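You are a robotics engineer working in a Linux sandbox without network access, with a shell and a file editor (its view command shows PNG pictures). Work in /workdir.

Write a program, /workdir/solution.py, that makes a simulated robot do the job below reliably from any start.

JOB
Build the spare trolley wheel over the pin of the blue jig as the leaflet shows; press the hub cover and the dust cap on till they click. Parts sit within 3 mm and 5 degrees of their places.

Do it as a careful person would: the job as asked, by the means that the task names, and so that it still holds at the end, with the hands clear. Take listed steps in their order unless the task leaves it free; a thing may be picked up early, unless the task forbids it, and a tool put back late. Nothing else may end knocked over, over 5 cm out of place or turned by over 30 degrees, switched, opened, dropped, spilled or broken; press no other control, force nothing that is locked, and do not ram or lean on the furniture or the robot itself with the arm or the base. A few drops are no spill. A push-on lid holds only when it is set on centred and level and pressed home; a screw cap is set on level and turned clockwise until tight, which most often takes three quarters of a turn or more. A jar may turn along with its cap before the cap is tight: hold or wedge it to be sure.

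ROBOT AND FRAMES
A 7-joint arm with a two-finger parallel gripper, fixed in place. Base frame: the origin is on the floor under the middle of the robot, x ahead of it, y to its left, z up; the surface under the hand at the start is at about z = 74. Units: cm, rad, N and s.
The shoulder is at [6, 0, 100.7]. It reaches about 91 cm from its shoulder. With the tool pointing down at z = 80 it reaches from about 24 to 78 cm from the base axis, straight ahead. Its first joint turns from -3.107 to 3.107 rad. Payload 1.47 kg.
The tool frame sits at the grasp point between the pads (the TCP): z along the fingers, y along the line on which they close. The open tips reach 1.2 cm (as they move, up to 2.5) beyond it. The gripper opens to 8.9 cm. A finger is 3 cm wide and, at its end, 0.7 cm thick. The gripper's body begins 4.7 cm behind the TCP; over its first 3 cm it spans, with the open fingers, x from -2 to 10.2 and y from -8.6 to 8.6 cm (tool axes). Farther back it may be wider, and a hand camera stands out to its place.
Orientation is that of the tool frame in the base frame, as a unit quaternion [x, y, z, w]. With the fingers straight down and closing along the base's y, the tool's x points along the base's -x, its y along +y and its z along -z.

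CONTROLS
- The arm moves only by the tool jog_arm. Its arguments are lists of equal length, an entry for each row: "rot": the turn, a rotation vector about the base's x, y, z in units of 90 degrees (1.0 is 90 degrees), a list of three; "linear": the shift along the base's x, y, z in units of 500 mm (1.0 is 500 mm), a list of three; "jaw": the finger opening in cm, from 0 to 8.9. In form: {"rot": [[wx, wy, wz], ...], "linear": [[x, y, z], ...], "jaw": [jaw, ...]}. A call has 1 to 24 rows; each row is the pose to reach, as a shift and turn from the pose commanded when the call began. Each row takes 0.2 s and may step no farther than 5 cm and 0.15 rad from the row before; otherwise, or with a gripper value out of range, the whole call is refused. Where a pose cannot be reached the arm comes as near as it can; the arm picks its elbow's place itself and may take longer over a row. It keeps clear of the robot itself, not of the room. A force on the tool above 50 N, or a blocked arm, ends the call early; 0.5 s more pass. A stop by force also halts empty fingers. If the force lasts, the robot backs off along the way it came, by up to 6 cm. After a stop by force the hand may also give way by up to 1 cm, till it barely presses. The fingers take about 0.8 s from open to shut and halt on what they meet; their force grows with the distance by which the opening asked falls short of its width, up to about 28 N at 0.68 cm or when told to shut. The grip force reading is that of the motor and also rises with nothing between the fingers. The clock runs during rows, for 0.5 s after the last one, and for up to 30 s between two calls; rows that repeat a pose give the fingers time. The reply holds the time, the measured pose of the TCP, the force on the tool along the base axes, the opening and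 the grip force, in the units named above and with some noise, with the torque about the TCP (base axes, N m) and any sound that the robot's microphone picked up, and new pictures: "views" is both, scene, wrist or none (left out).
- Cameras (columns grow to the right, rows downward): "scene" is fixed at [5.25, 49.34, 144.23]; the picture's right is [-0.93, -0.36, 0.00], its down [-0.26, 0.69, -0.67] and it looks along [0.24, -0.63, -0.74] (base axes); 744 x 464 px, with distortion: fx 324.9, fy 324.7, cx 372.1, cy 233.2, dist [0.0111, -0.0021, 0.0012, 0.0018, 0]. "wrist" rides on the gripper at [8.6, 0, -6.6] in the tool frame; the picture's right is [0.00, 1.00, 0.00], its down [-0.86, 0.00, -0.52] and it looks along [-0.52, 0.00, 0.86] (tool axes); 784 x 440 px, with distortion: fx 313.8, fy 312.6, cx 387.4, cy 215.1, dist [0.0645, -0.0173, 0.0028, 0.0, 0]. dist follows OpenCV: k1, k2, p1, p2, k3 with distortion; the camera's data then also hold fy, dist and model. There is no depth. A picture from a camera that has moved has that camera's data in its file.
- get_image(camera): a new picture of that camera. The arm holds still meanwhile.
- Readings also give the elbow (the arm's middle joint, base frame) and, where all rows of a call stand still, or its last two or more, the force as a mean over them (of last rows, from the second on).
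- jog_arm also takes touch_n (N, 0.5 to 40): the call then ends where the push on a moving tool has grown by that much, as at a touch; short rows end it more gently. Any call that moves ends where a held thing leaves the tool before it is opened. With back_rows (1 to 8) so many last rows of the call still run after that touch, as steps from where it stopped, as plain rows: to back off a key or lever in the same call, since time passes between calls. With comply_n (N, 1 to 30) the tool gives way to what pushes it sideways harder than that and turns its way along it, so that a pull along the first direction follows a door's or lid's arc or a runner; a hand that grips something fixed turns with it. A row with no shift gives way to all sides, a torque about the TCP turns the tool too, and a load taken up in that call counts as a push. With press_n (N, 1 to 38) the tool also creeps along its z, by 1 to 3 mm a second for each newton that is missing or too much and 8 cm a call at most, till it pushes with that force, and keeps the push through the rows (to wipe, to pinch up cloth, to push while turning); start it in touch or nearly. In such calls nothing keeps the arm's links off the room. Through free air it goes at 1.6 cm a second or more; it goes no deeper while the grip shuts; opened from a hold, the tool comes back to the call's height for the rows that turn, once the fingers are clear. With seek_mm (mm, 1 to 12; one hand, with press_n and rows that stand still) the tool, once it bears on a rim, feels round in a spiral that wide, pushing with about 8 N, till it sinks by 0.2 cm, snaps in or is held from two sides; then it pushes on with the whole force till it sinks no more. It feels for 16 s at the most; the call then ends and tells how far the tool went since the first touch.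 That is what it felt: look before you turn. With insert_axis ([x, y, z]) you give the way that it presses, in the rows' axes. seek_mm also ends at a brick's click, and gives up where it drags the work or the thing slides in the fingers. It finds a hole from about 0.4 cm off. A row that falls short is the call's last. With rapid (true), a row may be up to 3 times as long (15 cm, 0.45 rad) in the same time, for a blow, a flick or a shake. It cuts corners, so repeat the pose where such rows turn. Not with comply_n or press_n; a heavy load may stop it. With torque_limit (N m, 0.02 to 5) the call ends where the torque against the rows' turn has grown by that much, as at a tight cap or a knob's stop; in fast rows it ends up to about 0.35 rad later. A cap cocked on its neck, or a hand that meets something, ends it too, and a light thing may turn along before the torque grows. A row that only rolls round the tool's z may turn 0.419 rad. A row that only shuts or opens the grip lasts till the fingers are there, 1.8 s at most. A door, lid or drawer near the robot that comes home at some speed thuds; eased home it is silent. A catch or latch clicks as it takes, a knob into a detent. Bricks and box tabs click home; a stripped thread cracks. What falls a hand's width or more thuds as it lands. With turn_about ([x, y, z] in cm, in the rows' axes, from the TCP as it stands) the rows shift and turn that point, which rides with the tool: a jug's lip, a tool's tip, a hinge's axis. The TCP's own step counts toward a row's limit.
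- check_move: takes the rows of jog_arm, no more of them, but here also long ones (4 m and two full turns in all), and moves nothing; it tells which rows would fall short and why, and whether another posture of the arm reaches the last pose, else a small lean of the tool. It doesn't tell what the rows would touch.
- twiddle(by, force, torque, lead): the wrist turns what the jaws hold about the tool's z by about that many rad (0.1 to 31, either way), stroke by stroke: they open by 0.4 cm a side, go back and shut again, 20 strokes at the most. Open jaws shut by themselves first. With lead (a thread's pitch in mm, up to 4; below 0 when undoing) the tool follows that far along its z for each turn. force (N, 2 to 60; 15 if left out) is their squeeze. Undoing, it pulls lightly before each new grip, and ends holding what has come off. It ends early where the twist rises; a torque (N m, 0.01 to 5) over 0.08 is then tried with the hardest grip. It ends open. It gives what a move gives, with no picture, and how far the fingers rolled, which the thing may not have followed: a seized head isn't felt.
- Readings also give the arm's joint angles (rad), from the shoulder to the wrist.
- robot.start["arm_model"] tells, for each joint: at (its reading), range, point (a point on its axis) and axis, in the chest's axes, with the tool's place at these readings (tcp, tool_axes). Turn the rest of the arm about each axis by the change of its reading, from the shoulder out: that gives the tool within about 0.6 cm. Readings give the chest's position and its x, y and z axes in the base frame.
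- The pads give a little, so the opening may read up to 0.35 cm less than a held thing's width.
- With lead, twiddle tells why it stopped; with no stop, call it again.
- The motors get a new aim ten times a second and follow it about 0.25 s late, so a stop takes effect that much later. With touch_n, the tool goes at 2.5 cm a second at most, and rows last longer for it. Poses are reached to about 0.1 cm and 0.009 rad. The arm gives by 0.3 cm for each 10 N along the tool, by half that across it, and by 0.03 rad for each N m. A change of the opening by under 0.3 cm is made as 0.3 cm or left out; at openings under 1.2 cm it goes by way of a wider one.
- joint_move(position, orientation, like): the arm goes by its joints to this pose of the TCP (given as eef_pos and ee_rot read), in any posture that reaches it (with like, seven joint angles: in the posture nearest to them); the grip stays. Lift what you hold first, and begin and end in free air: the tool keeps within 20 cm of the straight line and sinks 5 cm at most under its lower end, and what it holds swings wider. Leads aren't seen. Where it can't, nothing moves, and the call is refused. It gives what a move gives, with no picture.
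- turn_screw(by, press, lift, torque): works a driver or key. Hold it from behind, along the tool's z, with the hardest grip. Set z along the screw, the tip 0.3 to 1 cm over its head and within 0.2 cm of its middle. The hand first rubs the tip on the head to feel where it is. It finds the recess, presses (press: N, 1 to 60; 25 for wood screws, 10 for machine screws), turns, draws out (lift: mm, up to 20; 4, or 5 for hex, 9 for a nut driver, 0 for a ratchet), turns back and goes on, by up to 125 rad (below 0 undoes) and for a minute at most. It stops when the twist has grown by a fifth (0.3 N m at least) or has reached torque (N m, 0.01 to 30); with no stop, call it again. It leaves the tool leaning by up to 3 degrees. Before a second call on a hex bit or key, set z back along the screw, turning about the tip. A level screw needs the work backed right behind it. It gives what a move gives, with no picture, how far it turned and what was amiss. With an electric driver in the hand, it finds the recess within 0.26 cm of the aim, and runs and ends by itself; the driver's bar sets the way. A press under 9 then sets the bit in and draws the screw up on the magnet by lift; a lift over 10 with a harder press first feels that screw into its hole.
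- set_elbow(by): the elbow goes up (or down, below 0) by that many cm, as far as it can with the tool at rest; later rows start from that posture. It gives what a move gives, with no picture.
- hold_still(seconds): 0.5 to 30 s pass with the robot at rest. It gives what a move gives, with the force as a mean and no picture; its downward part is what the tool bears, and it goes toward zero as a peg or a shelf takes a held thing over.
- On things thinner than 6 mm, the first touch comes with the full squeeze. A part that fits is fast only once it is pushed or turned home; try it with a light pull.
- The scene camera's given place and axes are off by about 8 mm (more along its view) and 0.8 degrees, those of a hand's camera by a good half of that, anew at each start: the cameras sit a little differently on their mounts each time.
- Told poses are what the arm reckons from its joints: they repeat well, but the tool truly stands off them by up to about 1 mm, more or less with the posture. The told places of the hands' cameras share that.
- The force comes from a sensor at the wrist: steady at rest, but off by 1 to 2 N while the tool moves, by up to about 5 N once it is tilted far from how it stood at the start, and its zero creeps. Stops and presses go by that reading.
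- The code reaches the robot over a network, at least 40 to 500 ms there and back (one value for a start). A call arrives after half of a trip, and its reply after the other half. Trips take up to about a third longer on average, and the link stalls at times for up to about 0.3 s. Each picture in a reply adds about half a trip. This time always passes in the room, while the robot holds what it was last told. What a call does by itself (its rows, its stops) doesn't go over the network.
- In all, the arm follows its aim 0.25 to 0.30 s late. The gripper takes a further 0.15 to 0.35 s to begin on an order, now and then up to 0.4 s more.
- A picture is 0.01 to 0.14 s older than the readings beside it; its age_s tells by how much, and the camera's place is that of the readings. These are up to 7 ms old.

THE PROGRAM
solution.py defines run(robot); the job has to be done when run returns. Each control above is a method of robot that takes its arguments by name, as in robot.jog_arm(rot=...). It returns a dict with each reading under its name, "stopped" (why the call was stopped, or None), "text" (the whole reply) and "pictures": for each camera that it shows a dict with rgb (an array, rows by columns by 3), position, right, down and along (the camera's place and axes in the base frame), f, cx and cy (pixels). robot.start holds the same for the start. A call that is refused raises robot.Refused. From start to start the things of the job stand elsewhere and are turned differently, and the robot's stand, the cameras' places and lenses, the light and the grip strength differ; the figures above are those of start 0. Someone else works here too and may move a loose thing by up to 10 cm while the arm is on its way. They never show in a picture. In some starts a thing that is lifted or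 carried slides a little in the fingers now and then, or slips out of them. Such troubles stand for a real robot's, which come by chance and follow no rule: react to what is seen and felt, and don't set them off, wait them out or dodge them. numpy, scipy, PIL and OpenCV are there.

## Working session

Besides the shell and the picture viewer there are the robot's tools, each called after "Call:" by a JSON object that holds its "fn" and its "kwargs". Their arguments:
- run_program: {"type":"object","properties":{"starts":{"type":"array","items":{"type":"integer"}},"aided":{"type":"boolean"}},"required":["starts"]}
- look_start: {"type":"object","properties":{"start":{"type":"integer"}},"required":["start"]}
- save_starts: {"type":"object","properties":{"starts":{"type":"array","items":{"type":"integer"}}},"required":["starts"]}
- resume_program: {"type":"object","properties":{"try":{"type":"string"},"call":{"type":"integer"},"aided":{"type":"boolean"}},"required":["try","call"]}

Start 0 reads:
time: 0.0
eef_pos: [40.91, -8.37, 105.26]
ee_rot: [-0.001, 1.0, 0.0, 0.001]
wrist_force: [0.0, 0.0, 0.0]
wrist_torque: [0.0, 0.0, 0.0]
width: 8.88
grip_force: 0.0
joint angles: [-1.529, -0.817, 0.887, 2.15, 0.6, 1.581, 2.318]
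elbow: [9.2, 19.32, 123.2]
chest position: [-0.0, -0.0, 100.71]
chest axes: [[1.0, 0.0004, 0.0], [-0.0004, 1.0, 0.0], [0.0, 0.0, 1.0]]
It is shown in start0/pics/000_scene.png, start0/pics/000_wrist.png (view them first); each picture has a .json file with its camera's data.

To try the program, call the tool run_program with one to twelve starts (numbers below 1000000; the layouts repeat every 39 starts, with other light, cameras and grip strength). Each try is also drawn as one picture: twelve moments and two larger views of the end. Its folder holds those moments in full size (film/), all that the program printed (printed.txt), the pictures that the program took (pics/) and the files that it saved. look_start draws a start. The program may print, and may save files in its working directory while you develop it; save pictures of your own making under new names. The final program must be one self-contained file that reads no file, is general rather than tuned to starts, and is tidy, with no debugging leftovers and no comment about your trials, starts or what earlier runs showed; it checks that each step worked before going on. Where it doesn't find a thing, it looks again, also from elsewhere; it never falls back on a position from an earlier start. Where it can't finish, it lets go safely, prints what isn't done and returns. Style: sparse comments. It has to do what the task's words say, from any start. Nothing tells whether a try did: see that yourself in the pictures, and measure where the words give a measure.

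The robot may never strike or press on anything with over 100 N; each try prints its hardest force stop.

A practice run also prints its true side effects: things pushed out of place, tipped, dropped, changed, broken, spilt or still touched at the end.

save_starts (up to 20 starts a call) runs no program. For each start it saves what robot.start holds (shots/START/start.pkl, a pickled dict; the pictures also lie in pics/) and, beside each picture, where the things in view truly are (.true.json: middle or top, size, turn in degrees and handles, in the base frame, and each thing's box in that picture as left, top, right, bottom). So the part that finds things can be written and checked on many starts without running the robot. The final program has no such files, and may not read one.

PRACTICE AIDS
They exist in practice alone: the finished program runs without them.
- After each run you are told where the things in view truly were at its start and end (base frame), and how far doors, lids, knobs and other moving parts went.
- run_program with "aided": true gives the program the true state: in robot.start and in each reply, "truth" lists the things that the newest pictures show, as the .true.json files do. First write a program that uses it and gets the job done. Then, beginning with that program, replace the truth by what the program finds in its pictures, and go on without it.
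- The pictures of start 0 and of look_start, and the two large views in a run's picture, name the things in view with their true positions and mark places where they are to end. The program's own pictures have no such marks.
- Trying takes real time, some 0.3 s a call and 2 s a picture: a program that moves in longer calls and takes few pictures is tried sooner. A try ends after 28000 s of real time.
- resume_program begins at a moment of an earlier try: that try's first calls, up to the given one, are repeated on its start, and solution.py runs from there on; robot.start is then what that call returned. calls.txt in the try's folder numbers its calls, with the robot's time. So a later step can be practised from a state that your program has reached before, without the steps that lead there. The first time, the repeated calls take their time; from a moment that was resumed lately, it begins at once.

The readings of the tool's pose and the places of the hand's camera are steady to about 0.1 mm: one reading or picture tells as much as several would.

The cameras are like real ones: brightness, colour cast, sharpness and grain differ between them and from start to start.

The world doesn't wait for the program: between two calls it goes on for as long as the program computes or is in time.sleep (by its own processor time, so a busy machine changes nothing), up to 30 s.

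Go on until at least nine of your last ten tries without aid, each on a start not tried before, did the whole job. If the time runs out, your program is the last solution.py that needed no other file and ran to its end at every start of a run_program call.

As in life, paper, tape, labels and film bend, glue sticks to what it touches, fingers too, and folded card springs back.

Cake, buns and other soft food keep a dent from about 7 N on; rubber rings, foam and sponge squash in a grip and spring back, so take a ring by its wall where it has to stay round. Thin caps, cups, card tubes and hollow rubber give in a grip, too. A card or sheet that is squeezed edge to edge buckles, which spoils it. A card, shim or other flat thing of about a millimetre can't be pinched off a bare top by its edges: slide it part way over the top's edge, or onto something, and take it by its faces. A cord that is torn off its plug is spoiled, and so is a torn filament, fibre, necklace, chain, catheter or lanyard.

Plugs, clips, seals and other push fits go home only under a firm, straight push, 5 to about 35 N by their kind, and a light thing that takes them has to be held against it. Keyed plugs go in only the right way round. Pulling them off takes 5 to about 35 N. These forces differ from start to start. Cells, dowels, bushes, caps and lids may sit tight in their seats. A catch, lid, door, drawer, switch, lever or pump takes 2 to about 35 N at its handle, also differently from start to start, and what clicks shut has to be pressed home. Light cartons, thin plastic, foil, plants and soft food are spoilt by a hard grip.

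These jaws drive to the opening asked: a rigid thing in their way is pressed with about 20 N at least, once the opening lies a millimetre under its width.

```bash
cd /workdir; ls -laR . | head -50; cat start0/pics/*.json; nproc; free -g; python3 -c "import cv2, scipy, numpy; print(cv2.__version__, scipy.__version__, numpy.__version__)"
```

```text
.:
total 16
drwxr-xr-x  4 agent agent 4096 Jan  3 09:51 .
drwxr-xr-x 22 root  root  4096 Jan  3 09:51 ..
drwxr-xr-x  2 agent agent 4096 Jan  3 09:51 pics
drwxr-xr-x  3 agent agent 4096 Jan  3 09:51 start0

./pics:
total 8
drwxr-xr-x 2 agent agent 4096 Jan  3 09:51 .
drwxr-xr-x 4 agent agent 4096 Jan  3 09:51 ..

./start0:
total 12
drwxr-xr-x 3 agent agent 4096 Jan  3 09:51 .
drwxr-xr-x 4 agent agent 4096 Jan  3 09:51 ..
drwxr-xr-x 2 agent agent 4096 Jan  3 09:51 pics

./start0/pics:
total 1004
drwxr-xr-x 2 agent agent   4096 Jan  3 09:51 .
drwxr-xr-x 3 agent agent   4096 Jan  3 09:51 ..
-rw-r--r-- 1 agent agent    273 Jan  1  1970 000_scene.json
-rw-r--r-- 1 agent agent 523297 Jan  1  1970 000_scene.png
-rw-r--r-- 1 agent agent    267 Jan  1  1970 000_wrist.json
-rw-r--r-- 1 agent agent 485450 Jan  1  1970 000_wrist.png
{"position": [5.25, 49.34, 144.23], "right": [-0.9344, -0.3561, 0.0], "down": [-0.2634, 0.6911, -0.6731], "along": [0.2397, -0.629, -0.7395], "f": 324.9, "cx": 372.1, "cy": 233.2, "fy": 324.7, "dist": [0.0111, -0.0021, 0.0012, 0.0018, 0], "model": "radial", "age_s": 0.039}{"position": [32.3, -8.34, 111.88], "right": [-0.0006, 1.0, 0.0019], "down": [0.8555, -0.0006, 0.5177], "along": [0.5177, 0.002, -0.8555], "f": 313.8, "cx": 387.4, "cy": 215.1, "fy": 312.6, "dist": [0.0645, -0.0173, 0.0028, 0.0, 0], "model": "radial", "age_s": 0.031}2
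               total        used        free      shared  buff/cache   available
Mem:               3           0           3           0           0           3
Swap:              0           0           0
4.12.0 1.16.1 2.3.5
```

View /workdir/start0/pics/000_scene.png

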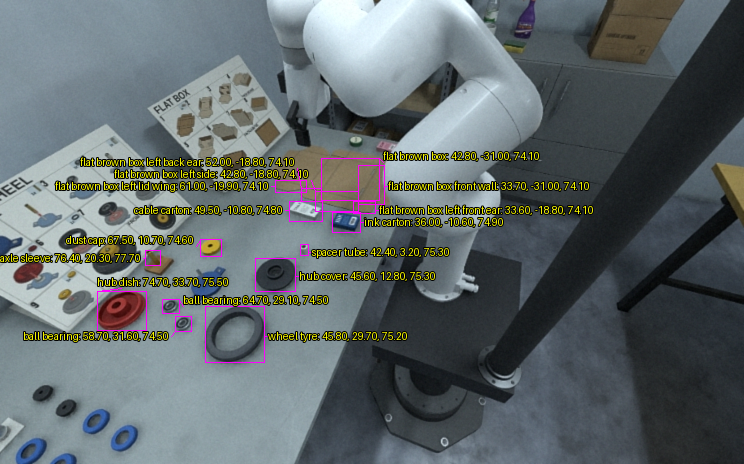

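View /workdir/start0/pics/000_wrist.png

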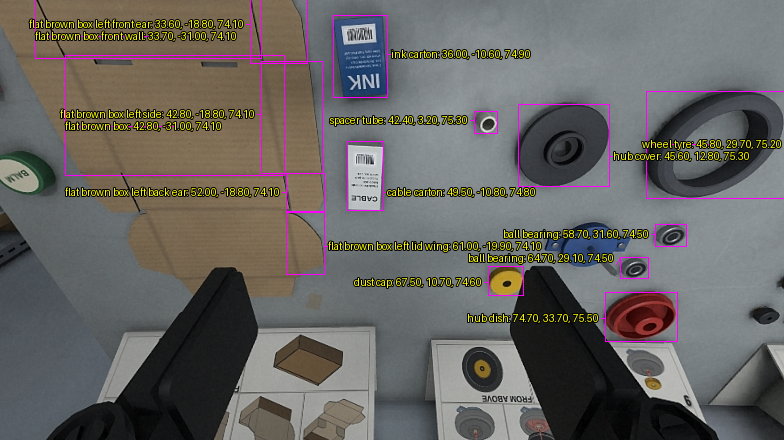

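Call:
{"fn": "save_starts", "kwargs": {"starts": [0,1,2,3,4,5,6,7,8,9,10,11,12,13,14,15,16,17,18,19]}}

```text
shots/0: start.pkl, pics/000_scene.true.json, pics/000_wrist.true.json
shots/1: start.pkl, pics/000_scene.true.json, pics/000_wrist.true.json
shots/2: start.pkl, pics/000_scene.true.json, pics/000_wrist.true.json
shots/3: start.pkl, pics/000_scene.true.json, pics/000_wrist.true.json
shots/4: start.pkl, pics/000_scene.true.json, pics/000_wrist.true.json
shots/5: start.pkl, pics/000_scene.true.json, pics/000_wrist.true.json
shots/6: start.pkl, pics/000_scene.true.json, pics/000_wrist.true.json
shots/7: start.pkl, pics/000_scene.true.json, pics/000_wrist.true.json
shots/8: start.pkl, pics/000_scene.true.json, pics/000_wrist.true.json
shots/9: start.pkl, pics/000_scene.true.json, pics/000_wrist.true.json
shots/10: start.pkl, pics/000_scene.true.json, pics/000_wrist.true.json
shots/11: start.pkl, pics/000_scene.true.json, pics/000_wrist.true.json
shots/12: start.pkl, pics/000_scene.true.json, pics/000_wrist.true.json
shots/13: start.pkl, pics/000_scene.true.json, pics/000_wrist.true.json
shots/14: start.pkl, pics/000_scene.true.json, pics/000_wrist.true.json
shots/15: start.pkl, pics/000_scene.true.json, pics/000_wrist.true.json
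shots/16: start.pkl, pics/000_scene.true.json, pics/000_wrist.true.json
shots/17: start.pkl, pics/000_scene.true.json, pics/000_wrist.true.json
shots/18: start.pkl, pics/000_scene.true.json, pics/000_wrist.true.json
shots/19: start.pkl, pics/000_scene.true.json, pics/000_wrist.true.json
```

Call:
{"fn": "save_starts", "kwargs": {"starts": [20,21,22,23,24,25,26,27,28,29,30,31,32,33,34,35,36,37,38]}}

```text
shots/20: start.pkl, pics/000_scene.true.json, pics/000_wrist.true.json
shots/21: start.pkl, pics/000_scene.true.json, pics/000_wrist.true.json
shots/22: start.pkl, pics/000_scene.true.json, pics/000_wrist.true.json
shots/23: start.pkl, pics/000_scene.true.json, pics/000_wrist.true.json
shots/24: start.pkl, pics/000_scene.true.json, pics/000_wrist.true.json
shots/25: start.pkl, pics/000_scene.true.json, pics/000_wrist.true.json
shots/26: start.pkl, pics/000_scene.true.json, pics/000_wrist.true.json
shots/27: start.pkl, pics/000_scene.true.json, pics/000_wrist.true.json
shots/28: start.pkl, pics/000_scene.true.json, pics/000_wrist.true.json
shots/29: start.pkl, pics/000_scene.true.json, pics/000_wrist.true.json
shots/30: start.pkl, pics/000_scene.true.json, pics/000_wrist.true.json
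shots/31: start.pkl, pics/000_scene.true.json, pics/000_wrist.true.json
shots/32: start.pkl, pics/000_scene.true.json, pics/000_wrist.true.json
shots/33: start.pkl, pics/000_scene.true.json, pics/000_wrist.true.json
shots/34: start.pkl, pics/000_scene.true.json, pics/000_wrist.true.json
shots/35: start.pkl, pics/000_scene.true.json, pics/000_wrist.true.json
shots/36: start.pkl, pics/000_scene.true.json, pics/000_wrist.true.json
shots/37: start.pkl, pics/000_scene.true.json, pics/000_wrist.true.json
shots/38: start.pkl, pics/000_scene.true.json, pics/000_wrist.true.json
```

```bash
cd /workdir; ls shots/0 shots/0/pics; cat shots/0/pics/000_scene.true.json; echo; python3 -c "
import pickle
d=pickle.load(open('shots/0/start.pkl','rb'))
for k,v in d.items():
    if k=='pictures':
        for c,p in v.items(): print(c,{a:(b if a!='rgb' else b.shape) for a,b in p.items()})
    else: print(k,':',v)
"
```

```text
shots/0:
pics
start.pkl

shots/0/pics:
000_scene.json
000_scene.png
000_scene.true.json
000_wrist.json
000_wrist.png
000_wrist.true.json
{"time_s": 0.0, "things": [{"name": "axle sleeve", "centre": [76.4, 20.3, 77.7], "size": [1.2, 1.2, 5.1], "yaw": -87.0, "tilt": 0, "foot_top_z": [75.2, 80.3], "box": [145, 250, 160, 265]}, {"name": "ball bearing", "centre": [58.7, 31.6, 74.5], "size": [3.2, 3.2, 1.0], "yaw": -143.0, "tilt": 0, "foot_top_z": [74.0, 75.0], "box": [175, 316, 191, 331]}, {"name": "spacer tube", "centre": [42.4, 3.2, 75.3], "size": [1.8, 1.8, 2.6], "yaw": 119.0, "tilt": 0, "foot_top_z": [74.0, 76.6], "box": [300, 244, 308, 255]}, {"name": "hub dish", "centre": [74.7, 33.7, 75.5], "size": [9.9, 9.9, 3.0], "yaw": -94.0, "tilt": 0, "foot_top_z": [74.0, 77.0], "box": [97, 291, 146, 330]}, {"name": "wheel tyre", "centre": [45.8, 29.7, 75.2], "size": [12.5, 12.5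, 2.5], "yaw": 98.0, "tilt": 0, "foot_top_z": [74.0, 76.5], "box": [205, 306, 264, 362]}, {"name": "ball bearing", "centre": [64.7, 29.1, 74.5], "size": [3.2, 3.2, 1.0], "yaw": -161.0, "tilt": 0, "foot_top_z": [74.0, 75.0], "box": [162, 299, 179, 313]}, {"name": "hub cover", "centre": [45.6, 12.8, 75.3], "size": [9.9, 9.9, 2.6], "yaw": -167.0, "tilt": 0, "foot_top_z": [74.0, 76.6], "box": [255, 258, 295, 291]}, {"name": "dust cap", "centre": [67.5, 10.7, 74.6], "size": [5.1, 5.1, 1.3], "yaw": 67.0, "tilt": 0, "foot_top_z": [74.0, 75.3], "box": [200, 239, 221, 256]}, {"name": "ink carton", "centre": [36.0, -10.6, 74.9], "size": [4.8, 7.0, 1.8], "yaw": -86.0, "tilt": 0, "foot_top_z": [74.0, 75.8], "box": [332, 212, 360, 232]}, {"name": "cable carton", "centre": [49.5, -10.8, 74.8], "size": [4.2, 8.8, 1.7], "yaw": -93.0, "tilt": 0, "foot_top_z": [74.0, 75.7], "box": [289, 201, 322, 221]}, {"name": "flat brown box left side", "centre": [42.8, -18.8, 74.1], "moves": "turns", "axis": [1.0, 0.0, 0.0], "pivot": [42.8, -21.3, 74.1], "now": 0.0, "shut_open": [90.0, 0.0], "box": [315, 191, 358, 211]}, {"name": "flat brown box left front ear", "centre": [33.6, -18.8, 74.1], "handles": [[31.3, -19.8, 74.1]], "moves": "turns", "axis": [0.0, 1.0, 0.0], "pivot": [36.5, -18.8, 74.1], "now": -0.0, "shut_open": [90.0, 0.0], "box": [353, 201, 375, 213]}, {"name": "flat brown box left back ear", "centre": [52.0, -18.8, 74.1], "handles": [[54.1, -19.8, 74.1]], "moves": "turns", "axis": [0.0, -1.0, 0.0], "pivot": [49.2, -18.8, 74.1], "now": 0.0, "shut_open": [90.0, 0.0], "box": [301, 188, 321, 201]}, {"name": "flat brown box", "centre": [42.8, -31.0, 74.1], "size": [19.3, 13.3, 0.3], "yaw": -90.0, "tilt": 0, "foot_top_z": [74.0, 74.3], "box": [321, 158, 379, 200]}, {"name": "flat brown box left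 lid wing", "centre": [61.0, -19.9, 74.1], "handles": [[62.1, -18.4, 74.1]], "moves": "turns", "axis": [1.0, 0.0, 0.0], "pivot": [60.7, -21.8, 74.1], "now": 0.0, "shut_open": [90.0, 0.0], "box": [275, 180, 306, 192]}, {"name": "flat brown box front wall", "centre": [33.7, -31.0, 74.1], "moves": "turns", "axis": [0.0, 1.0, 0.0], "pivot": [36.2, -31.0, 74.1], "now": -0.0, "shut_open": [90.0, 0.0], "box": [358, 165, 384, 204]}]}
stopped : None
text : time: 0.0
eef_pos: [40.91, -8.37, 105.26]
ee_rot: [-0.001, 1.0, 0.0, 0.001]
wrist_force: [0.0, 0.0, 0.0]
wrist_torque: [0.0, 0.0, 0.0]
width: 8.88
grip_force: 0.0
joint angles: [-1.529, -0.817, 0.887, 2.15, 0.6, 1.581, 2.318]
elbow: [9.2, 19.32, 123.2]
chest position: [-0.0, -0.0, 100.71]
chest axes: [[1.0, 0.0004, 0.0], [-0.0004, 1.0, 0.0], [0.0, 0.0, 1.0]]
time : 0.0
eef_pos : [40.91, -8.37, 105.26]
ee_rot : [-0.001, 1.0, 0.0, 0.001]
wrist_force : [0.0, 0.0, 0.0]
wrist_torque : [0.0, 0.0, 0.0]
width : 8.88
grip_force : 0.0
joint angles : [-1.529, -0.817, 0.887, 2.15, 0.6, 1.581, 2.318]
elbow : [9.2, 19.32, 123.2]
chest position : [-0.0, -0.0, 100.71]
chest axes : [[1.0, 0.0004, 0.0], [-0.0004, 1.0, 0.0], [0.0, 0.0, 1.0]]
scene {'position': array([  5.25,  49.34, 144.23]), 'right': array([-0.9344, -0.3561,  0.    ]), 'down': array([-0.2634,  0.6911, -0.6731]), 'along': array([ 0.2397, -0.629 , -0.7395]), 'f': 324.9, 'cx': 372.1, 'cy': 233.2, 'fy': 324.7, 'dist': array([ 0.0111, -0.0021,  0.0012,  0.0018,  0.    ]), 'model': 'radial', 'age_s': 0.039, 'rgb': (464, 744, 3)}
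wrist {'position': array([ 32.3 ,  -8.34, 111.88]), 'right': array([-6.0e-04,  1.0e+00,  1.9e-03]), 'down': array([ 8.555e-01, -6.000e-04,  5.177e-01]), 'along': array([ 0.5177,  0.002 , -0.8555]), 'f': 313.8, 'cx': 387.4, 'cy': 215.1, 'fy': 312.6, 'dist': array([ 0.0645, -0.0173,  0.0028,  0.    ,  0.    ]), 'model': 'radial', 'age_s': 0.031, 'rgb': (440, 784, 3)}
arm_model : {'at': [-1.52804, -0.81751, 0.88663, 2.15025, 0.60127, 1.58074, 2.31797], 'range': [[-3.05433, 3.05433], [-2.02458, 2.05949], [-3.05433, 3.05433], [-0.05236, 3.15905], [-3.05433, 3.05433], [-1.65806, 3.10669], [-3.05433, 3.05433]], 'point': [[6.0, 0.0, 0.0], [6.0, 0.0, 0.0], [5.09, 21.35, 20.04], [9.25, 19.26, 22.46], [35.71, -2.8, 29.24], [35.71, -2.8, 29.24], [40.9, -8.38, 19.55]], 'axis': [[0.0, 0.0, 1.0], [0.9991, 0.0427, 0.0], [-0.0311, 0.7288, 0.684], [0.6088, 0.5566, -0.5653], [0.6804, -0.7328, 0.0113], [0.7328, 0.6804, 0.0004], [0.0012, -0.0008, -1.0]], 'slides': [False, False, False, False, False, False, False], 'tcp': [40.92, -8.39, 4.57], 'tool_axes': [[-1.0, -0.0012, -0.0012], [-0.0012, 1.0, -0.0008], [0.0012, -0.0008, -1.0]]}
```

```bash
cd /workdir; mkdir -p tmp; python3 -c "
import pickle,cv2,numpy as np
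for g in range(0,39,6):
    ims=[]
    for s in range(g,g+6):
        if s<39:
            d=pickle.load(open(f'shots/{s}/start.pkl','rb'))
            im=d['pictures']['scene']['rgb'][:,:,::-1].copy()
            print(s,im.shape,d['pictures']['wrist']['rgb'].shape,d['eef_pos'],d['pictures']['scene']['position'])
            im=cv2.resize(im,(744,464))
            cv2.putText(im,str(s),(10,30),0,1,(0,255,255),2)
        else: im=np.zeros((464,744,3),np.uint8)
        ims.append(im)
    cv2.imwrite(f'tmp/sc{g}.png',np.vstack([np.hstack(ims[i:i+2]) for i in (0,2,4)]))
"
```

```text
0 (464, 744, 3) (440, 784, 3) [40.91, -8.37, 105.26] [  5.25  49.34 144.23]
1 (464, 744, 3) (440, 784, 3) [37.75, 11.83, 111.56] [  5.01 -49.   128.68]
2 (464, 744, 3) (440, 784, 3) [44.63, -20.26, 110.08] [ 22.32  64.18 128.42]
3 (464, 744, 3) (440, 784, 3) [37.09, 18.19, 109.75] [  5.46  49.25 128.42]
4 (464, 744, 3) (440, 784, 3) [18.53, 35.57, 108.69] [ 40.05  64.25 128.27]
5 (464, 744, 3) (440, 784, 3) [34.9, -30.44, 111.4] [ 21.98  64.08 128.5 ]
6 (464, 744, 3) (440, 784, 3) [38.75, 28.38, 108.81] [ 22.71 -64.33 128.61]
7 (464, 744, 3) (440, 784, 3) [37.56, -11.13, 106.94] [  5.76  49.84 144.3 ]
8 (464, 744, 3) (440, 784, 3) [37.99, 9.61, 109.07] [ 22.41  49.62 144.11]
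9 (464, 744, 3) (440, 784, 3) [39.72, 35.68, 103.74] [ 22.52 -49.22 128.55]
10 (464, 744, 3) (440, 784, 3) [38.8, 5.07, 109.52] [  5.85 -49.47 128.71]
11 (464, 744, 3) (440, 784, 3) [37.95, 9.52, 111.49] [ 22.45  64.22 128.46]
12 (464, 744, 3) (440, 784, 3) [44.99, 28.81, 101.12] [ 22.09 -64.06 128.55]
13 (464, 744, 3) (440, 784, 3) [42.3, -18.8, 101.82] [  5.73 -64.5  128.45]
14 (464, 744, 3) (440, 784, 3) [37.99, 19.93, 110.28] [  5.94  64.86 128.56]
15 (464, 744, 3) (440, 784, 3) [45.5, 19.77, 106.62] [ 22.49 -49.33 128.36]
16 (464, 744, 3) (440, 784, 3) [39.96, -9.12, 103.72] [  5.83  64.47 128.62]
17 (464, 744, 3) (440, 784, 3) [43.48, -7.13, 102.16] [ 21.78  49.44 144.14]
18 (464, 744, 3) (440, 784, 3) [44.44, 12.99, 103.13] [  5.84 -49.43 128.75]
19 (464, 744, 3) (440, 784, 3) [24.68, 27.14, 104.39] [ 39.85  64.6  144.04]
20 (464, 744, 3) (440, 784, 3) [47.52, -14.42, 108.14] [  5.5  -49.54 144.2 ]
21 (464, 744, 3) (440, 784, 3) [37.86, -14.02, 111.41] [  5.6   64.33 128.46]
22 (464, 744, 3) (440, 784, 3) [38.42, 7.65, 107.7] [  5.39  64.36 144.26]
23 (464, 744, 3) (440, 784, 3) [43.37, -11.01, 110.62] [  5.58  64.25 128.55]
24 (464, 744, 3) (440, 784, 3) [43.15, -16.52, 104.02] [ 40.27  49.43 144.17]
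25 (464, 744, 3) (440, 784, 3) [38.94, -5.73, 108.32] [ 22.52  64.44 144.28]
26 (464, 744, 3) (440, 784, 3) [44.78, -29.06, 104.49] [ 22.54 -64.21 128.58]
27 (464, 744, 3) (440, 784, 3) [39.0, 36.48, 105.82] [  5.49 -49.12 128.7 ]
28 (464, 744, 3) (440, 784, 3) [43.43, -25.48, 104.37] [  5.8   49.6  128.45]
29 (464, 744, 3) (440, 784, 3) [18.56, 34.43, 110.09] [ 40.6  -64.19 128.7 ]
30 (464, 744, 3) (440, 784, 3) [41.47, -13.11, 103.69] [ 22.63  49.53 128.31]
31 (464, 744, 3) (440, 784, 3) [39.17, -0.29, 108.5] [ 22.44  64.19 128.5 ]
32 (464, 744, 3) (440, 784, 3) [32.82, 13.88, 110.28] [  5.59 -49.24 128.58]
33 (464, 744, 3) (440, 784, 3) [45.47, -11.41, 103.07] [ 22.2   49.22 128.32]
34 (464, 744, 3) (440, 784, 3) [43.47, -11.82, 100.92] [ 40.71  64.53 128.4 ]
35 (464, 744, 3) (440, 784, 3) [40.96, 7.63, 106.18] [  5.67  49.69 144.26]
36 (464, 744, 3) (440, 784, 3) [37.77, 26.69, 108.07] [  5.39  49.26 128.37]
37 (464, 744, 3) (440, 784, 3) [24.2, 27.89, 103.22] [ 40.25 -49.04 128.68]
38 (464, 744, 3) (440, 784, 3) [18.25, 32.02, 108.27] [ 39.72 -64.09 128.57]
```

View /workdir/tmp/sc0.png

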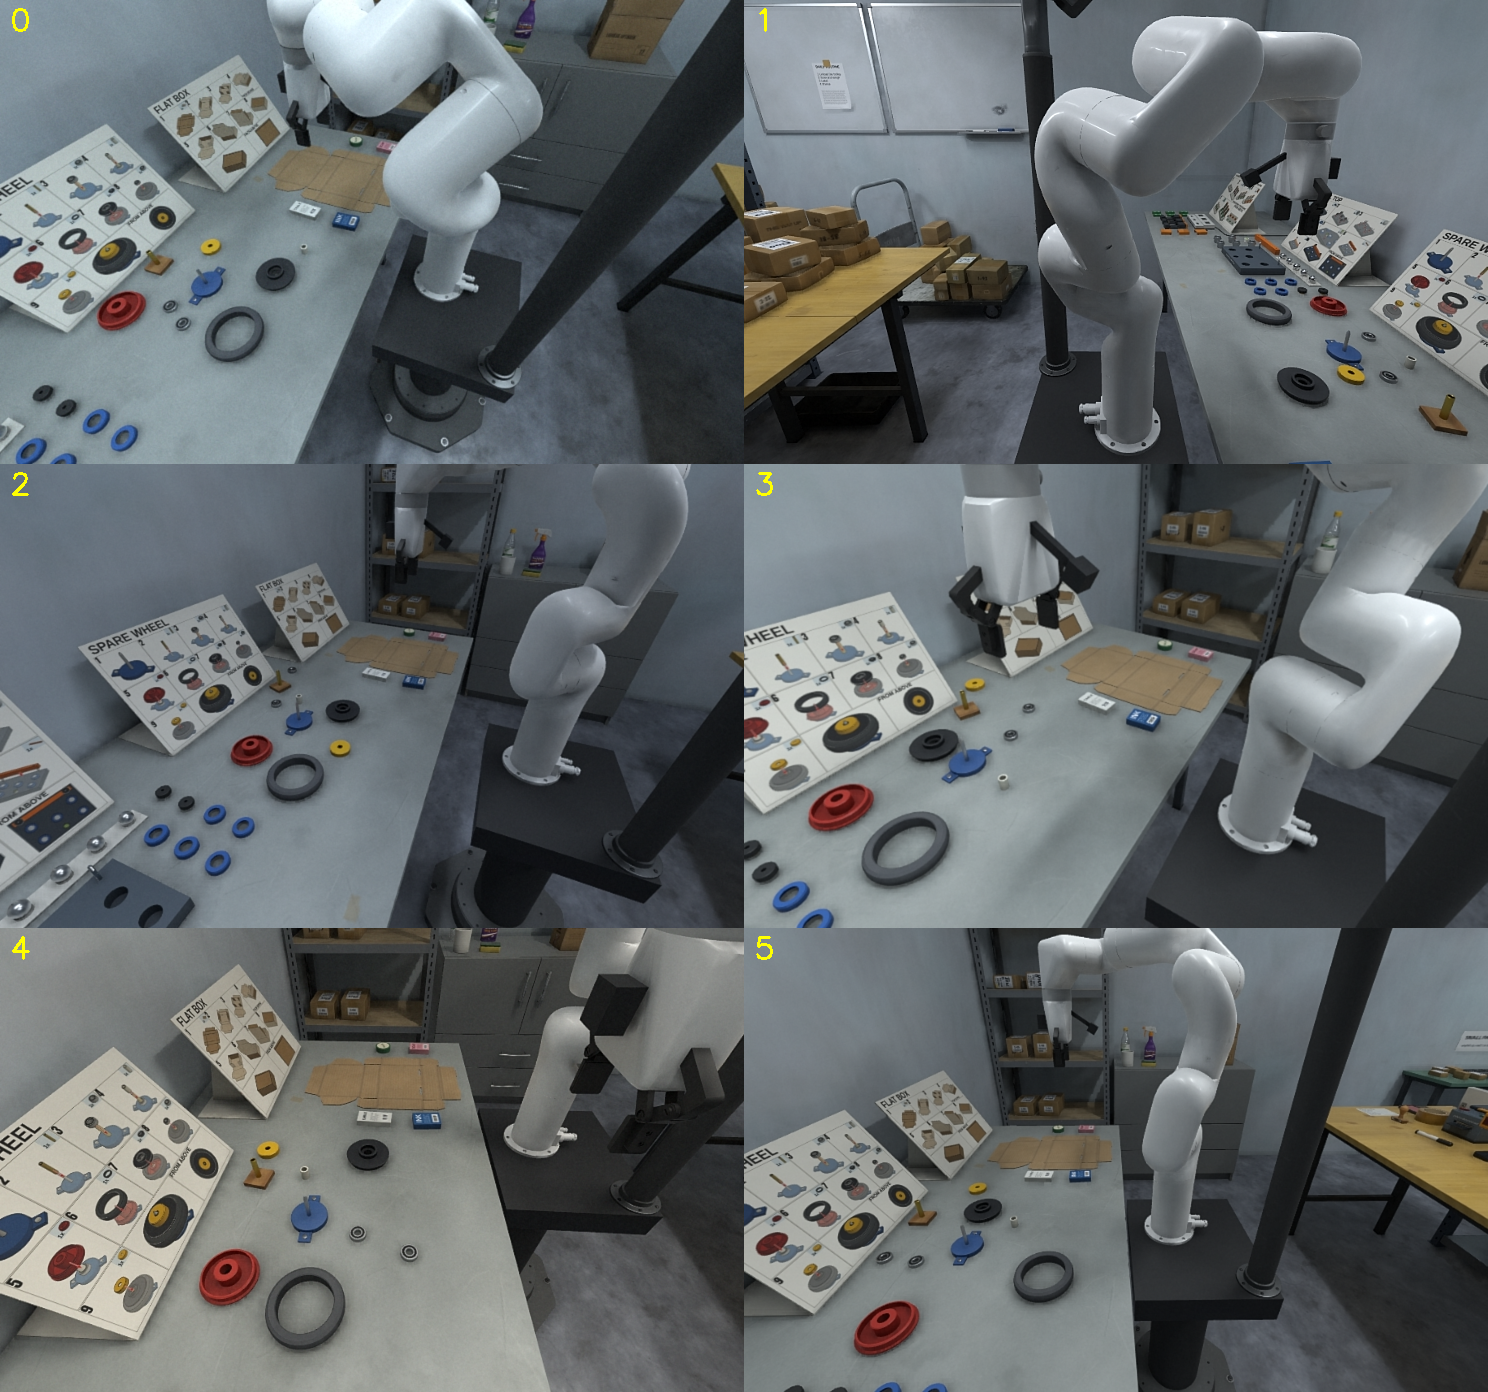

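View /workdir/tmp/sc6.png

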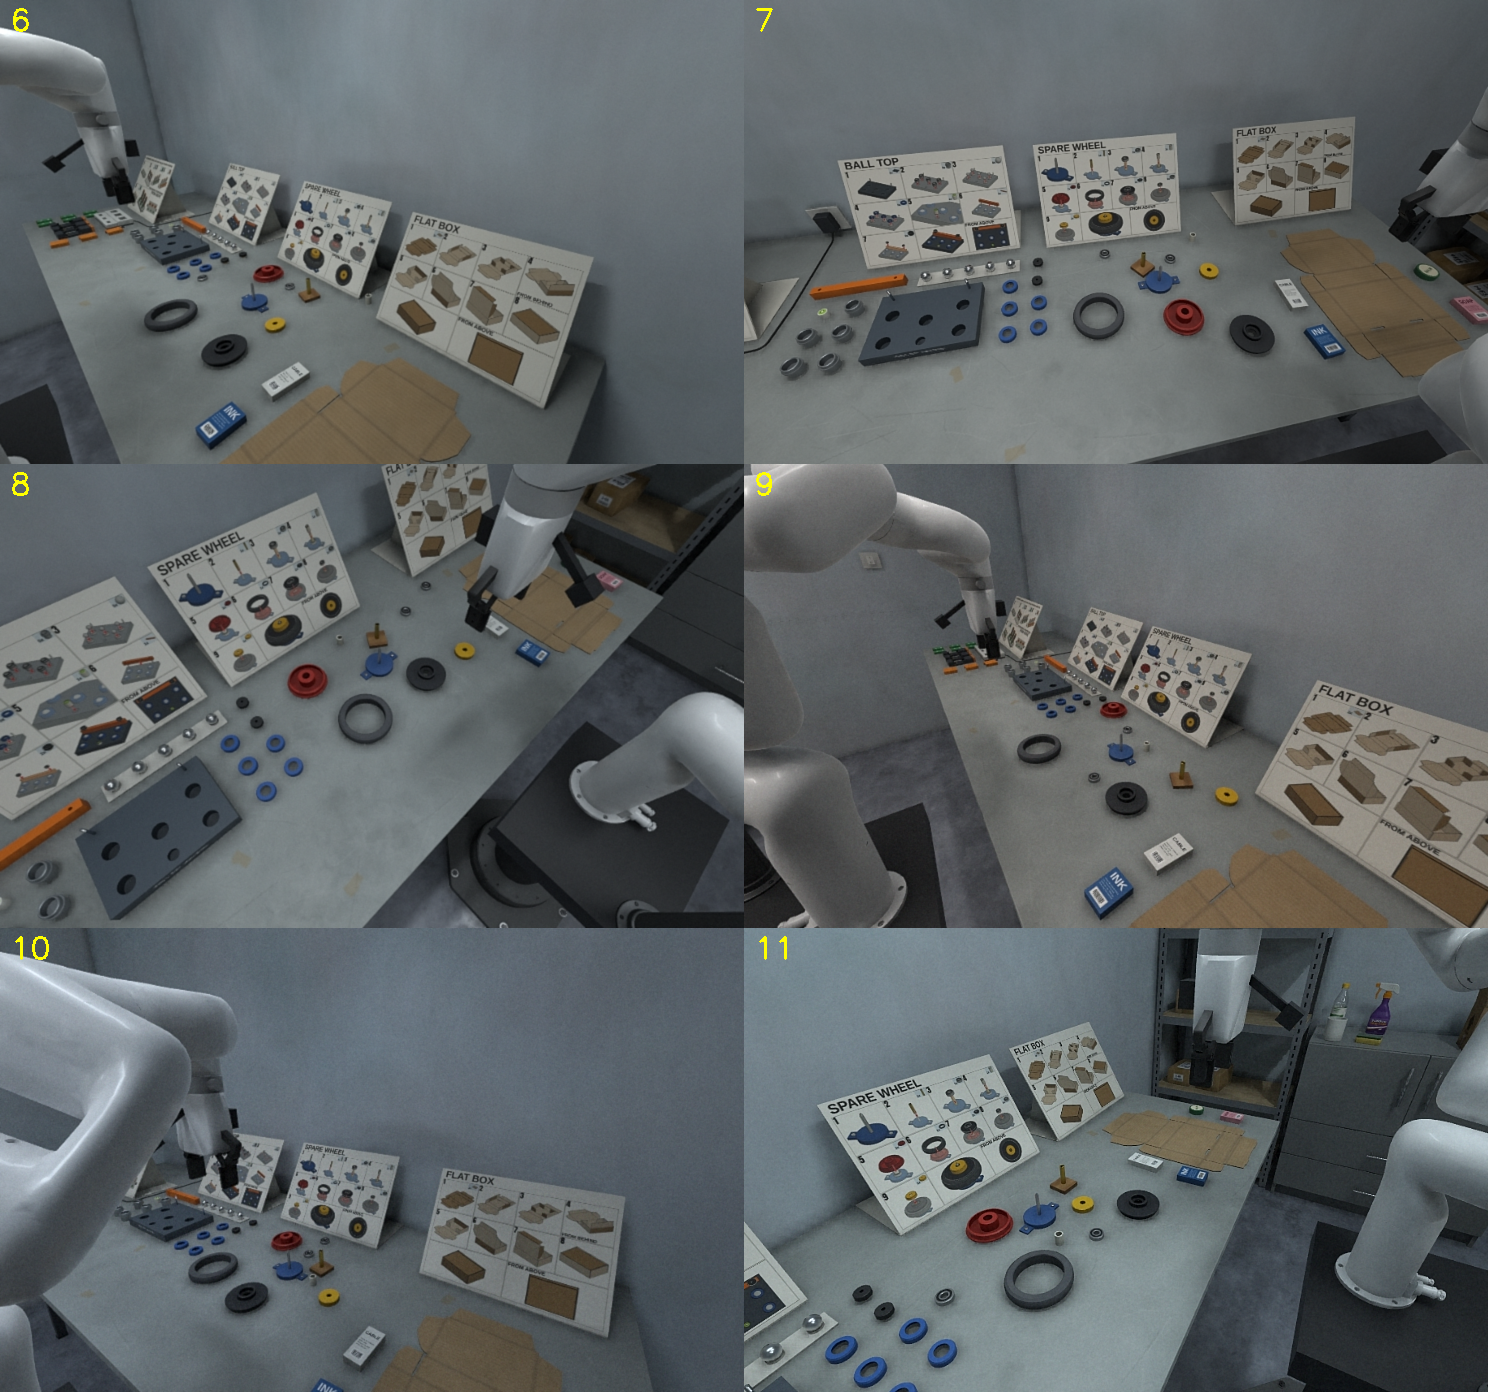

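```bash
cd /workdir; python3 -c "
import json
names=['axle sleeve','ball bearing','spacer tube','hub dish','wheel tyre','hub cover','dust cap']
for s in range(39):
    T={}
    for c in ('scene','wrist'):
        for t in json.load(open(f'shots/{s}/pics/000_{c}.true.json'))['things']:
            T[(t['name'],tuple(t['centre']))]=t
    print(s,' | '.join(f\"{k[0].split()[-1]} {k[1][0]:.0f},{k[1][1]:.0f},{t['foot_top_z'][0]} {t['size'][0]}x{t['size'][2]}\"+(f\" T{t['tilt']}\" if t['tilt'] else '') for k,t in sorted(T.items()) if k[0] in names))
"
```

```text
0 sleeve 76,20,75.2 1.2x5.1 | bearing 59,32,74.0 3.2x1.0 | bearing 65,29,74.0 3.2x1.0 | cap 68,11,74.0 5.1x1.3 | cover 46,13,74.0 9.9x2.6 | dish 75,34,74.0 9.9x3.0 | tube 42,3,74.0 1.8x2.6 | tyre 46,30,74.0 12.5x2.5
1 sleeve 66,1,75.2 1.2x5.1 | bearing 65,13,74.0 3.2x1.0 | bearing 72,28,74.0 3.2x1.0 | cap 57,13,74.0 5.1x1.3 | cover 44,10,74.0 9.9x2.6 | dish 70,43,74.0 9.9x3.0 | tube 73,17,74.0 1.8x2.6 | tyre 50,39,74.0 12.5x2.5
2 sleeve 81,-8,75.2 1.2x5.1 | bearing 77,1,74.0 3.2x1.0 | bearing 84,-18,74.0 3.2x1.0 | cap 50,12,74.0 5.1x1.3 | cover 56,-2,74.0 9.9x2.6 | dish 70,20,74.0 9.9x3.0 | tube 71,-2,74.0 1.8x2.6 | tyre 55,24,74.0 12.5x2.5
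3 sleeve 76,3,75.2 1.2x5.1 | bearing 59,5,74.0 3.2x1.0 | bearing 63,-6,74.0 3.2x1.0 | cap 84,-6,74.0 5.1x1.3 | cover 71,16,74.0 9.9x2.6 | dish 71,36,74.0 9.9x3.0 | tube 50,17,74.0 1.8x2.6 | tyre 53,35,74.0 12.5x2.5
4 sleeve 69,16,75.2 1.2x5.1 | bearing 36,33,74.0 3.2x1.0 | bearing 46,29,74.0 3.2x1.0 | cap 69,7,74.0 5.1x1.3 | cover 45,8,74.0 9.9x2.6 | dish 67,39,74.0 9.9x3.0 | tube 59,15,74.0 1.8x2.6 | tyre 52,44,74.0 12.5x2.5
5 sleeve 72,-5,75.2 1.2x5.1 | bearing 65,11,74.0 3.2x1.0 | bearing 73,9,74.0 3.2x1.0 | cap 62,-19,74.0 5.1x1.3 | cover 56,-8,74.0 9.9x2.6 | dish 62,26,74.0 9.9x3.0 | tube 46,-2,74.0 1.8x2.6 | tyre 35,16,74.0 12.5x2.5
6 sleeve 73,7,75.2 1.2x5.1 | bearing 56,42,74.0 3.2x1.0 | bearing 72,16,74.0 3.2x1.0 | cap 58,2,74.0 5.1x1.3 | cover 45,3,74.0 9.9x2.6 | dish 72,28,74.0 9.9x3.0 | tube 83,-8,74.0 1.8x2.6 | tyre 42,26,74.0 12.5x2.5
7 sleeve 66,29,75.2 1.2x5.1 | bearing 68,20,74.0 3.2x1.0 | bearing 74,38,74.0 3.2x1.0 | cap 61,11,74.0 5.1x1.3 | cover 41,10,74.0 9.9x2.6 | dish 49,23,74.0 9.9x3.0 | tube 75,11,74.0 1.8x2.6 | tyre 53,44,74.0 12.5x2.5
8 sleeve 67,6,75.2 1.2x5.1 | bearing 69,-8,74.0 3.2x1.0 | bearing 73,-20,74.0 3.2x1.0 | cap 48,-8,74.0 5.1x1.3 | cover 50,5,74.0 9.9x2.6 | dish 69,28,74.0 9.9x3.0 | tube 73,14,74.0 1.8x2.6 | tyre 51,24,74.0 12.5x2.5
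9 sleeve 72,-7,75.2 1.2x5.1 | bearing 54,6,74.0 3.2x1.0 | bearing 74,20,74.0 3.2x1.0 | cap 76,-17,74.0 5.1x1.3 | cover 56,-5,74.0 9.9x2.6 | dish 78,33,74.0 9.9x3.0 | tube 73,8,74.0 1.8x2.6 | tyre 47,25,74.0 12.5x2.5
10 sleeve 66,4,75.2 1.2x5.1 | bearing 70,12,74.0 3.2x1.0 | bearing 78,13,74.0 3.2x1.0 | cap 58,-5,74.0 5.1x1.3 | cover 47,12,74.0 9.9x2.6 | dish 71,23,74.0 9.9x3.0 | tube 60,2,74.0 1.8x2.6 | tyre 50,30,74.0 12.5x2.5
11 sleeve 73,4,75.2 1.2x5.1 | bearing 56,15,74.0 3.2x1.0 | bearing 71,41,74.0 3.2x1.0 | cap 64,8,74.0 5.1x1.3 | cover 53,2,74.0 9.9x2.6 | dish 78,24,74.0 9.9x3.0 | tube 62,20,74.0 1.8x2.6 | tyre 59,30,74.0 12.5x2.5
12 sleeve 63,-5,75.2 1.2x5.1 | bearing 49,35,74.0 3.2x1.0 | bearing 62,2,74.0 3.2x1.0 | cap 43,10,74.0 5.1x1.3 | cover 51,-10,74.0 9.9x2.6 | dish 65,22,74.0 9.9x3.0 | tube 52,1,74.0 1.8x2.6 | tyre 41,24,74.0 12.5x2.5
13 sleeve 66,-10,75.2 1.2x5.1 | bearing 39,7,74.0 3.2x1.0 | bearing 70,8,74.0 3.2x1.0 | cap 63,11,74.0 5.1x1.3 | cover 52,-11,74.0 9.9x2.6 | dish 64,27,74.0 9.9x3.0 | tube 46,4,74.0 1.8x2.6 | tyre 44,25,74.0 12.5x2.5
14 sleeve 59,9,75.2 1.2x5.1 | bearing 43,16,74.0 3.2x1.0 | bearing 64,27,74.0 3.2x1.0 | cap 69,-2,74.0 5.1x1.3 | cover 46,3,74.0 9.9x2.6 | dish 67,36,74.0 9.9x3.0 | tube 63,15,74.0 1.8x2.6 | tyre 52,38,74.0 12.5x2.5
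15 sleeve 67,9,75.2 1.2x5.1 | bearing 60,16,74.0 3.2x1.0 | bearing 69,-3,74.0 3.2x1.0 | cap 58,0,74.0 5.1x1.3 | cover 47,10,74.0 9.9x2.6 | dish 57,46,74.0 9.9x3.0 | tube 70,23,74.0 1.8x2.6 | tyre 39,27,74.0 12.5x2.5
16 sleeve 69,11,75.2 1.2x5.1 | bearing 59,2,74.0 3.2x1.0 | bearing 69,24,74.0 3.2x1.0 | cap 77,-0,74.0 5.1x1.3 | cover 40,16,74.0 9.9x2.6 | dish 68,36,74.0 9.9x3.0 | tube 53,14,74.0 1.8x2.6 | tyre 54,38,74.0 12.5x2.5
17 sleeve 77,-2,75.2 1.2x5.1 | bearing 53,9,74.0 3.2x1.0 | bearing 67,-10,74.0 3.2x1.0 | cap 68,7,74.0 5.1x1.3 | cover 50,-7,74.0 9.9x2.6 | dish 70,23,74.0 9.9x3.0 | tube 78,-11,74.0 1.8x2.6 | tyre 49,26,74.0 12.5x2.5
18 sleeve 69,10,75.2 1.2x5.1 | bearing 35,19,74.0 3.2x1.0 | bearing 57,-1,74.0 3.2x1.0 | cap 67,22,74.0 5.1x1.3 | cover 53,11,74.0 9.9x2.6 | dish 57,42,74.0 9.9x3.0 | tube 55,31,74.0 1.8x2.6 | tyre 40,36,74.0 12.5x2.5
19 sleeve 76,8,75.2 1.2x5.1 | bearing 59,19,74.0 3.2x1.0 | bearing 78,45,74.0 3.2x1.0 | cap 66,3,74.0 5.1x1.3 | cover 53,4,74.0 9.9x2.6 | dish 72,34,74.0 9.9x3.0 | tube 70,20,74.0 1.8x2.6 | tyre 48,42,74.0 12.5x2.5
20 sleeve 63,-52,75.2 1.2x5.1 | bearing 38,-48,74.0 3.2x1.0 | bearing 52,-46,74.0 3.2x1.0 | cap 45,-62,74.0 5.1x1.3 | cover 34,-36,74.0 9.9x2.6 | dish 72,-20,74.0 9.9x3.0 | tube 58,-42,74.0 1.8x2.6 | tyre 51,-27,74.0 12.5x2.5
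21 sleeve 71,22,75.2 1.2x5.1 | bearing 63,12,74.0 3.2x1.0 | bearing 64,6,74.0 3.2x1.0 | cap 47,26,74.0 5.1x1.3 | cover 44,11,74.0 9.9x2.6 | dish 64,35,74.0 9.9x3.0 | tube 56,2,74.0 1.8x2.6 | tyre 46,39,74.0 12.5x2.5
22 sleeve 69,-8,75.2 1.2x5.1 | bearing 59,-3,74.0 3.2x1.0 | bearing 62,32,74.0 3.2x1.0 | cap 49,9,74.0 5.1x1.3 | cover 53,-13,74.0 9.9x2.6 | dish 64,19,74.0 9.9x3.0 | tube 74,-21,74.0 1.8x2.6 | tyre 49,28,74.0 12.5x2.5
23 sleeve 75,4,75.2 1.2x5.1 | bearing 56,23,74.0 3.2x1.0 | bearing 72,15,74.0 3.2x1.0 | cap 74,27,74.0 5.1x1.3 | cover 52,9,74.0 9.9x2.6 | dish 77,39,74.0 9.9x3.0 | tube 60,13,74.0 1.8x2.6 | tyre 56,41,74.0 12.5x2.5
24 sleeve 78,-0,75.2 1.2x5.1 | bearing 73,13,74.0 3.2x1.0 | bearing 76,7,74.0 3.2x1.0 | cap 68,-15,74.0 5.1x1.3 | cover 59,0,74.0 9.9x2.6 | dish 70,32,74.0 9.9x3.0 | tube 76,22,74.0 1.8x2.6 | tyre 54,32,74.0 12.5x2.5
25 sleeve 69,-5,75.2 1.2x5.1 | bearing 51,7,74.0 3.2x1.0 | bearing 57,-14,74.0 3.2x1.0 | cap 41,10,74.0 5.1x1.3 | cover 56,-5,74.0 9.9x2.6 | dish 58,27,74.0 9.9x3.0 | tube 45,3,74.0 1.8x2.6 | tyre 39,24,74.0 12.5x2.5
26 sleeve 59,-3,75.2 1.2x5.1 | bearing 69,15,74.0 3.2x1.0 | bearing 76,36,74.0 3.2x1.0 | cap 60,-14,74.0 5.1x1.3 | cover 47,7,74.0 9.9x2.6 | dish 59,30,74.0 9.9x3.0 | tube 63,12,74.0 1.8x2.6 | tyre 36,25,74.0 12.5x2.5
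27 sleeve 66,10,75.2 1.2x5.1 | bearing 58,3,74.0 3.2x1.0 | bearing 70,40,74.0 3.2x1.0 | cap 70,-9,74.0 5.1x1.3 | cover 44,5,74.0 9.9x2.6 | dish 65,27,74.0 9.9x3.0 | tube 56,-6,74.0 1.8x2.6 | tyre 42,29,74.0 12.5x2.5
28 sleeve 68,-13,75.2 1.2x5.1 | bearing 63,20,74.0 3.2x1.0 | bearing 74,-24,74.0 3.2x1.0 | cap 77,-13,74.0 5.1x1.3 | cover 56,-0,74.0 9.9x2.6 | dish 76,9,74.0 9.9x3.0 | tube 65,-6,74.0 1.8x2.6 | tyre 50,16,74.0 12.5x2.5
29 sleeve 63,10,75.2 1.2x5.1 | bearing 42,27,74.0 3.2x1.0 | bearing 49,28,74.0 3.2x1.0 | cap 58,-2,74.0 5.1x1.3 | cover 43,12,74.0 9.9x2.6 | dish 64,29,74.0 9.9x3.0 | tube 61,4,74.0 1.8x2.6 | tyre 53,44,74.0 12.5x2.5
30 sleeve 76,2,75.2 1.2x5.1 | bearing 67,21,74.0 3.2x1.0 | bearing 68,1,74.0 3.2x1.0 | cap 64,-14,74.0 5.1x1.3 | cover 52,0,74.0 9.9x2.6 | dish 75,32,74.0 9.9x3.0 | tube 76,21,74.0 1.8x2.6 | tyre 53,24,74.0 12.5x2.5
31 sleeve 66,-7,75.2 1.2x5.1 | bearing 38,7,74.0 3.2x1.0 | bearing 68,8,74.0 3.2x1.0 | cap 47,5,74.0 5.1x1.3 | cover 47,-7,74.0 9.9x2.6 | dish 67,22,74.0 9.9x3.0 | tube 52,11,74.0 1.8x2.6 | tyre 52,24,74.0 12.5x2.5
32 sleeve 70,8,75.2 1.2x5.1 | bearing 51,-3,74.0 3.2x1.0 | bearing 69,-3,74.0 3.2x1.0 | cap 62,10,74.0 5.1x1.3 | cover 39,13,74.0 9.9x2.6 | dish 66,25,74.0 9.9x3.0 | tube 58,-12,74.0 1.8x2.6 | tyre 49,37,74.0 12.5x2.5
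33 sleeve 70,7,75.2 1.2x5.1 | bearing 45,11,74.0 3.2x1.0 | bearing 54,9,74.0 3.2x1.0 | cap 64,-2,74.0 5.1x1.3 | cover 43,-3,74.0 9.9x2.6 | dish 71,23,74.0 9.9x3.0 | tube 60,6,74.0 1.8x2.6 | tyre 44,28,74.0 12.5x2.5
34 sleeve 74,-2,75.2 1.2x5.1 | bearing 67,21,74.0 3.2x1.0 | bearing 67,14,74.0 3.2x1.0 | cap 60,1,74.0 5.1x1.3 | cover 46,11,74.0 9.9x2.6 | dish 71,36,74.0 9.9x3.0 | tube 77,18,74.0 1.8x2.6 | tyre 48,30,74.0 12.5x2.5
35 sleeve 65,-1,75.2 1.2x5.1 | bearing 70,18,74.0 3.2x1.0 | bearing 74,-9,74.0 3.2x1.0 | cap 54,-14,74.0 5.1x1.3 | cover 48,-2,74.0 9.9x2.6 | dish 40,39,74.0 9.9x3.0 | tube 68,9,74.0 1.8x2.6 | tyre 41,19,74.0 12.5x2.5
36 sleeve 71,11,75.2 1.2x5.1 | bearing 59,4,74.0 3.2x1.0 | bearing 59,12,74.0 3.2x1.0 | cap 64,24,74.0 5.1x1.3 | cover 48,5,74.0 9.9x2.6 | dish 67,42,74.0 9.9x3.0 | tube 40,18,74.0 1.8x2.6 | tyre 42,34,74.0 12.5x2.5
37 sleeve 56,11,75.2 1.2x5.1 | bearing 38,26,74.0 3.2x1.0 | bearing 63,23,74.0 3.2x1.0 | cap 62,3,74.0 5.1x1.3 | cover 37,14,74.0 9.9x2.6 | dish 63,37,74.0 9.9x3.0 | tube 64,10,74.0 1.8x2.6 | tyre 39,44,74.0 12.5x2.5
38 sleeve 74,17,75.2 1.2x5.1 | bearing 65,11,74.0 3.2x1.0 | bearing 68,-8,74.0 3.2x1.0 | cap 53,26,74.0 5.1x1.3 | cover 50,3,74.0 9.9x2.6 | dish 64,34,74.0 9.9x3.0 | tube 61,-1,74.0 1.8x2.6 | tyre 46,40,74.0 12.5x2.5
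```

```bash
cd /workdir; cat > solution.py <<'EOF'
import numpy as np, pickle, os
from scipy.spatial.transform import Rotation as R

DOWN = R.from_quat([0, 1, 0, 0])

class A:
    def __init__(s, robot):
        s.r = robot; s.last = robot.start
        s.p = np.array(s.last['eef_pos'], float); s.q = R.from_quat(s.last['ee_rot']); s.jaw = 8.9
        s.n = 0
    def go(s, p, q=None, jaw=None, **kw):
        p = np.array(p, float); q = s.q if q is None else q
        if jaw is not None: s.jaw = jaw
        while True:
            d = p - s.p; w = (q * s.q.inv()).as_rotvec()
            n = max(1, int(np.ceil(max(np.linalg.norm(d) / 4, np.linalg.norm(w) / .13))))
            m = min(n, 22)
            f = np.arange(1, m + 1) / n
            s.last = s.r.jog_arm(rot=(f[:, None] * w / (np.pi / 2)).tolist(), linear=(f[:, None] * d / 50).tolist(), jaw=[s.jaw] * m, **kw)
            s.p = s.p + d * f[-1]; s.q = R.from_rotvec(w * f[-1]) * s.q
            if m == n: break
        print(s.last['text'].replace('\n', ' | '))
    def look(s, name):
        r = s.r.get_image(camera='wrist')
        pickle.dump(r, open(name + '.pkl', 'wb'))
    def cam_to(s, target, dist, yaw, pitch):
        # pitch: tool lean about its y
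        q = R.from_euler('z', yaw) * R.from_euler('y', -pitch) * DOWN
        along = q.apply([-0.52, 0, 0.86]); c = np.array(target) - along * dist
        s.go(c - q.apply([8.6, 0, -6.6]), q)

def run(robot):
    print(os.getcwd(), [k for k in dir(robot) if not k.startswith('_')])
    a = A(robot)
    a.go([50, 20, 105], DOWN)
    a.cam_to([93, 30, 88], 42, 0.1, 0.45); a.look('leaf0')
    a.cam_to([93, 30, 88], 32, 0.1, 0.45); a.look('leaf1')
    a.go([50, 20, 105], DOWN); a.look('over')
EOF
```

```text
(no output)
```

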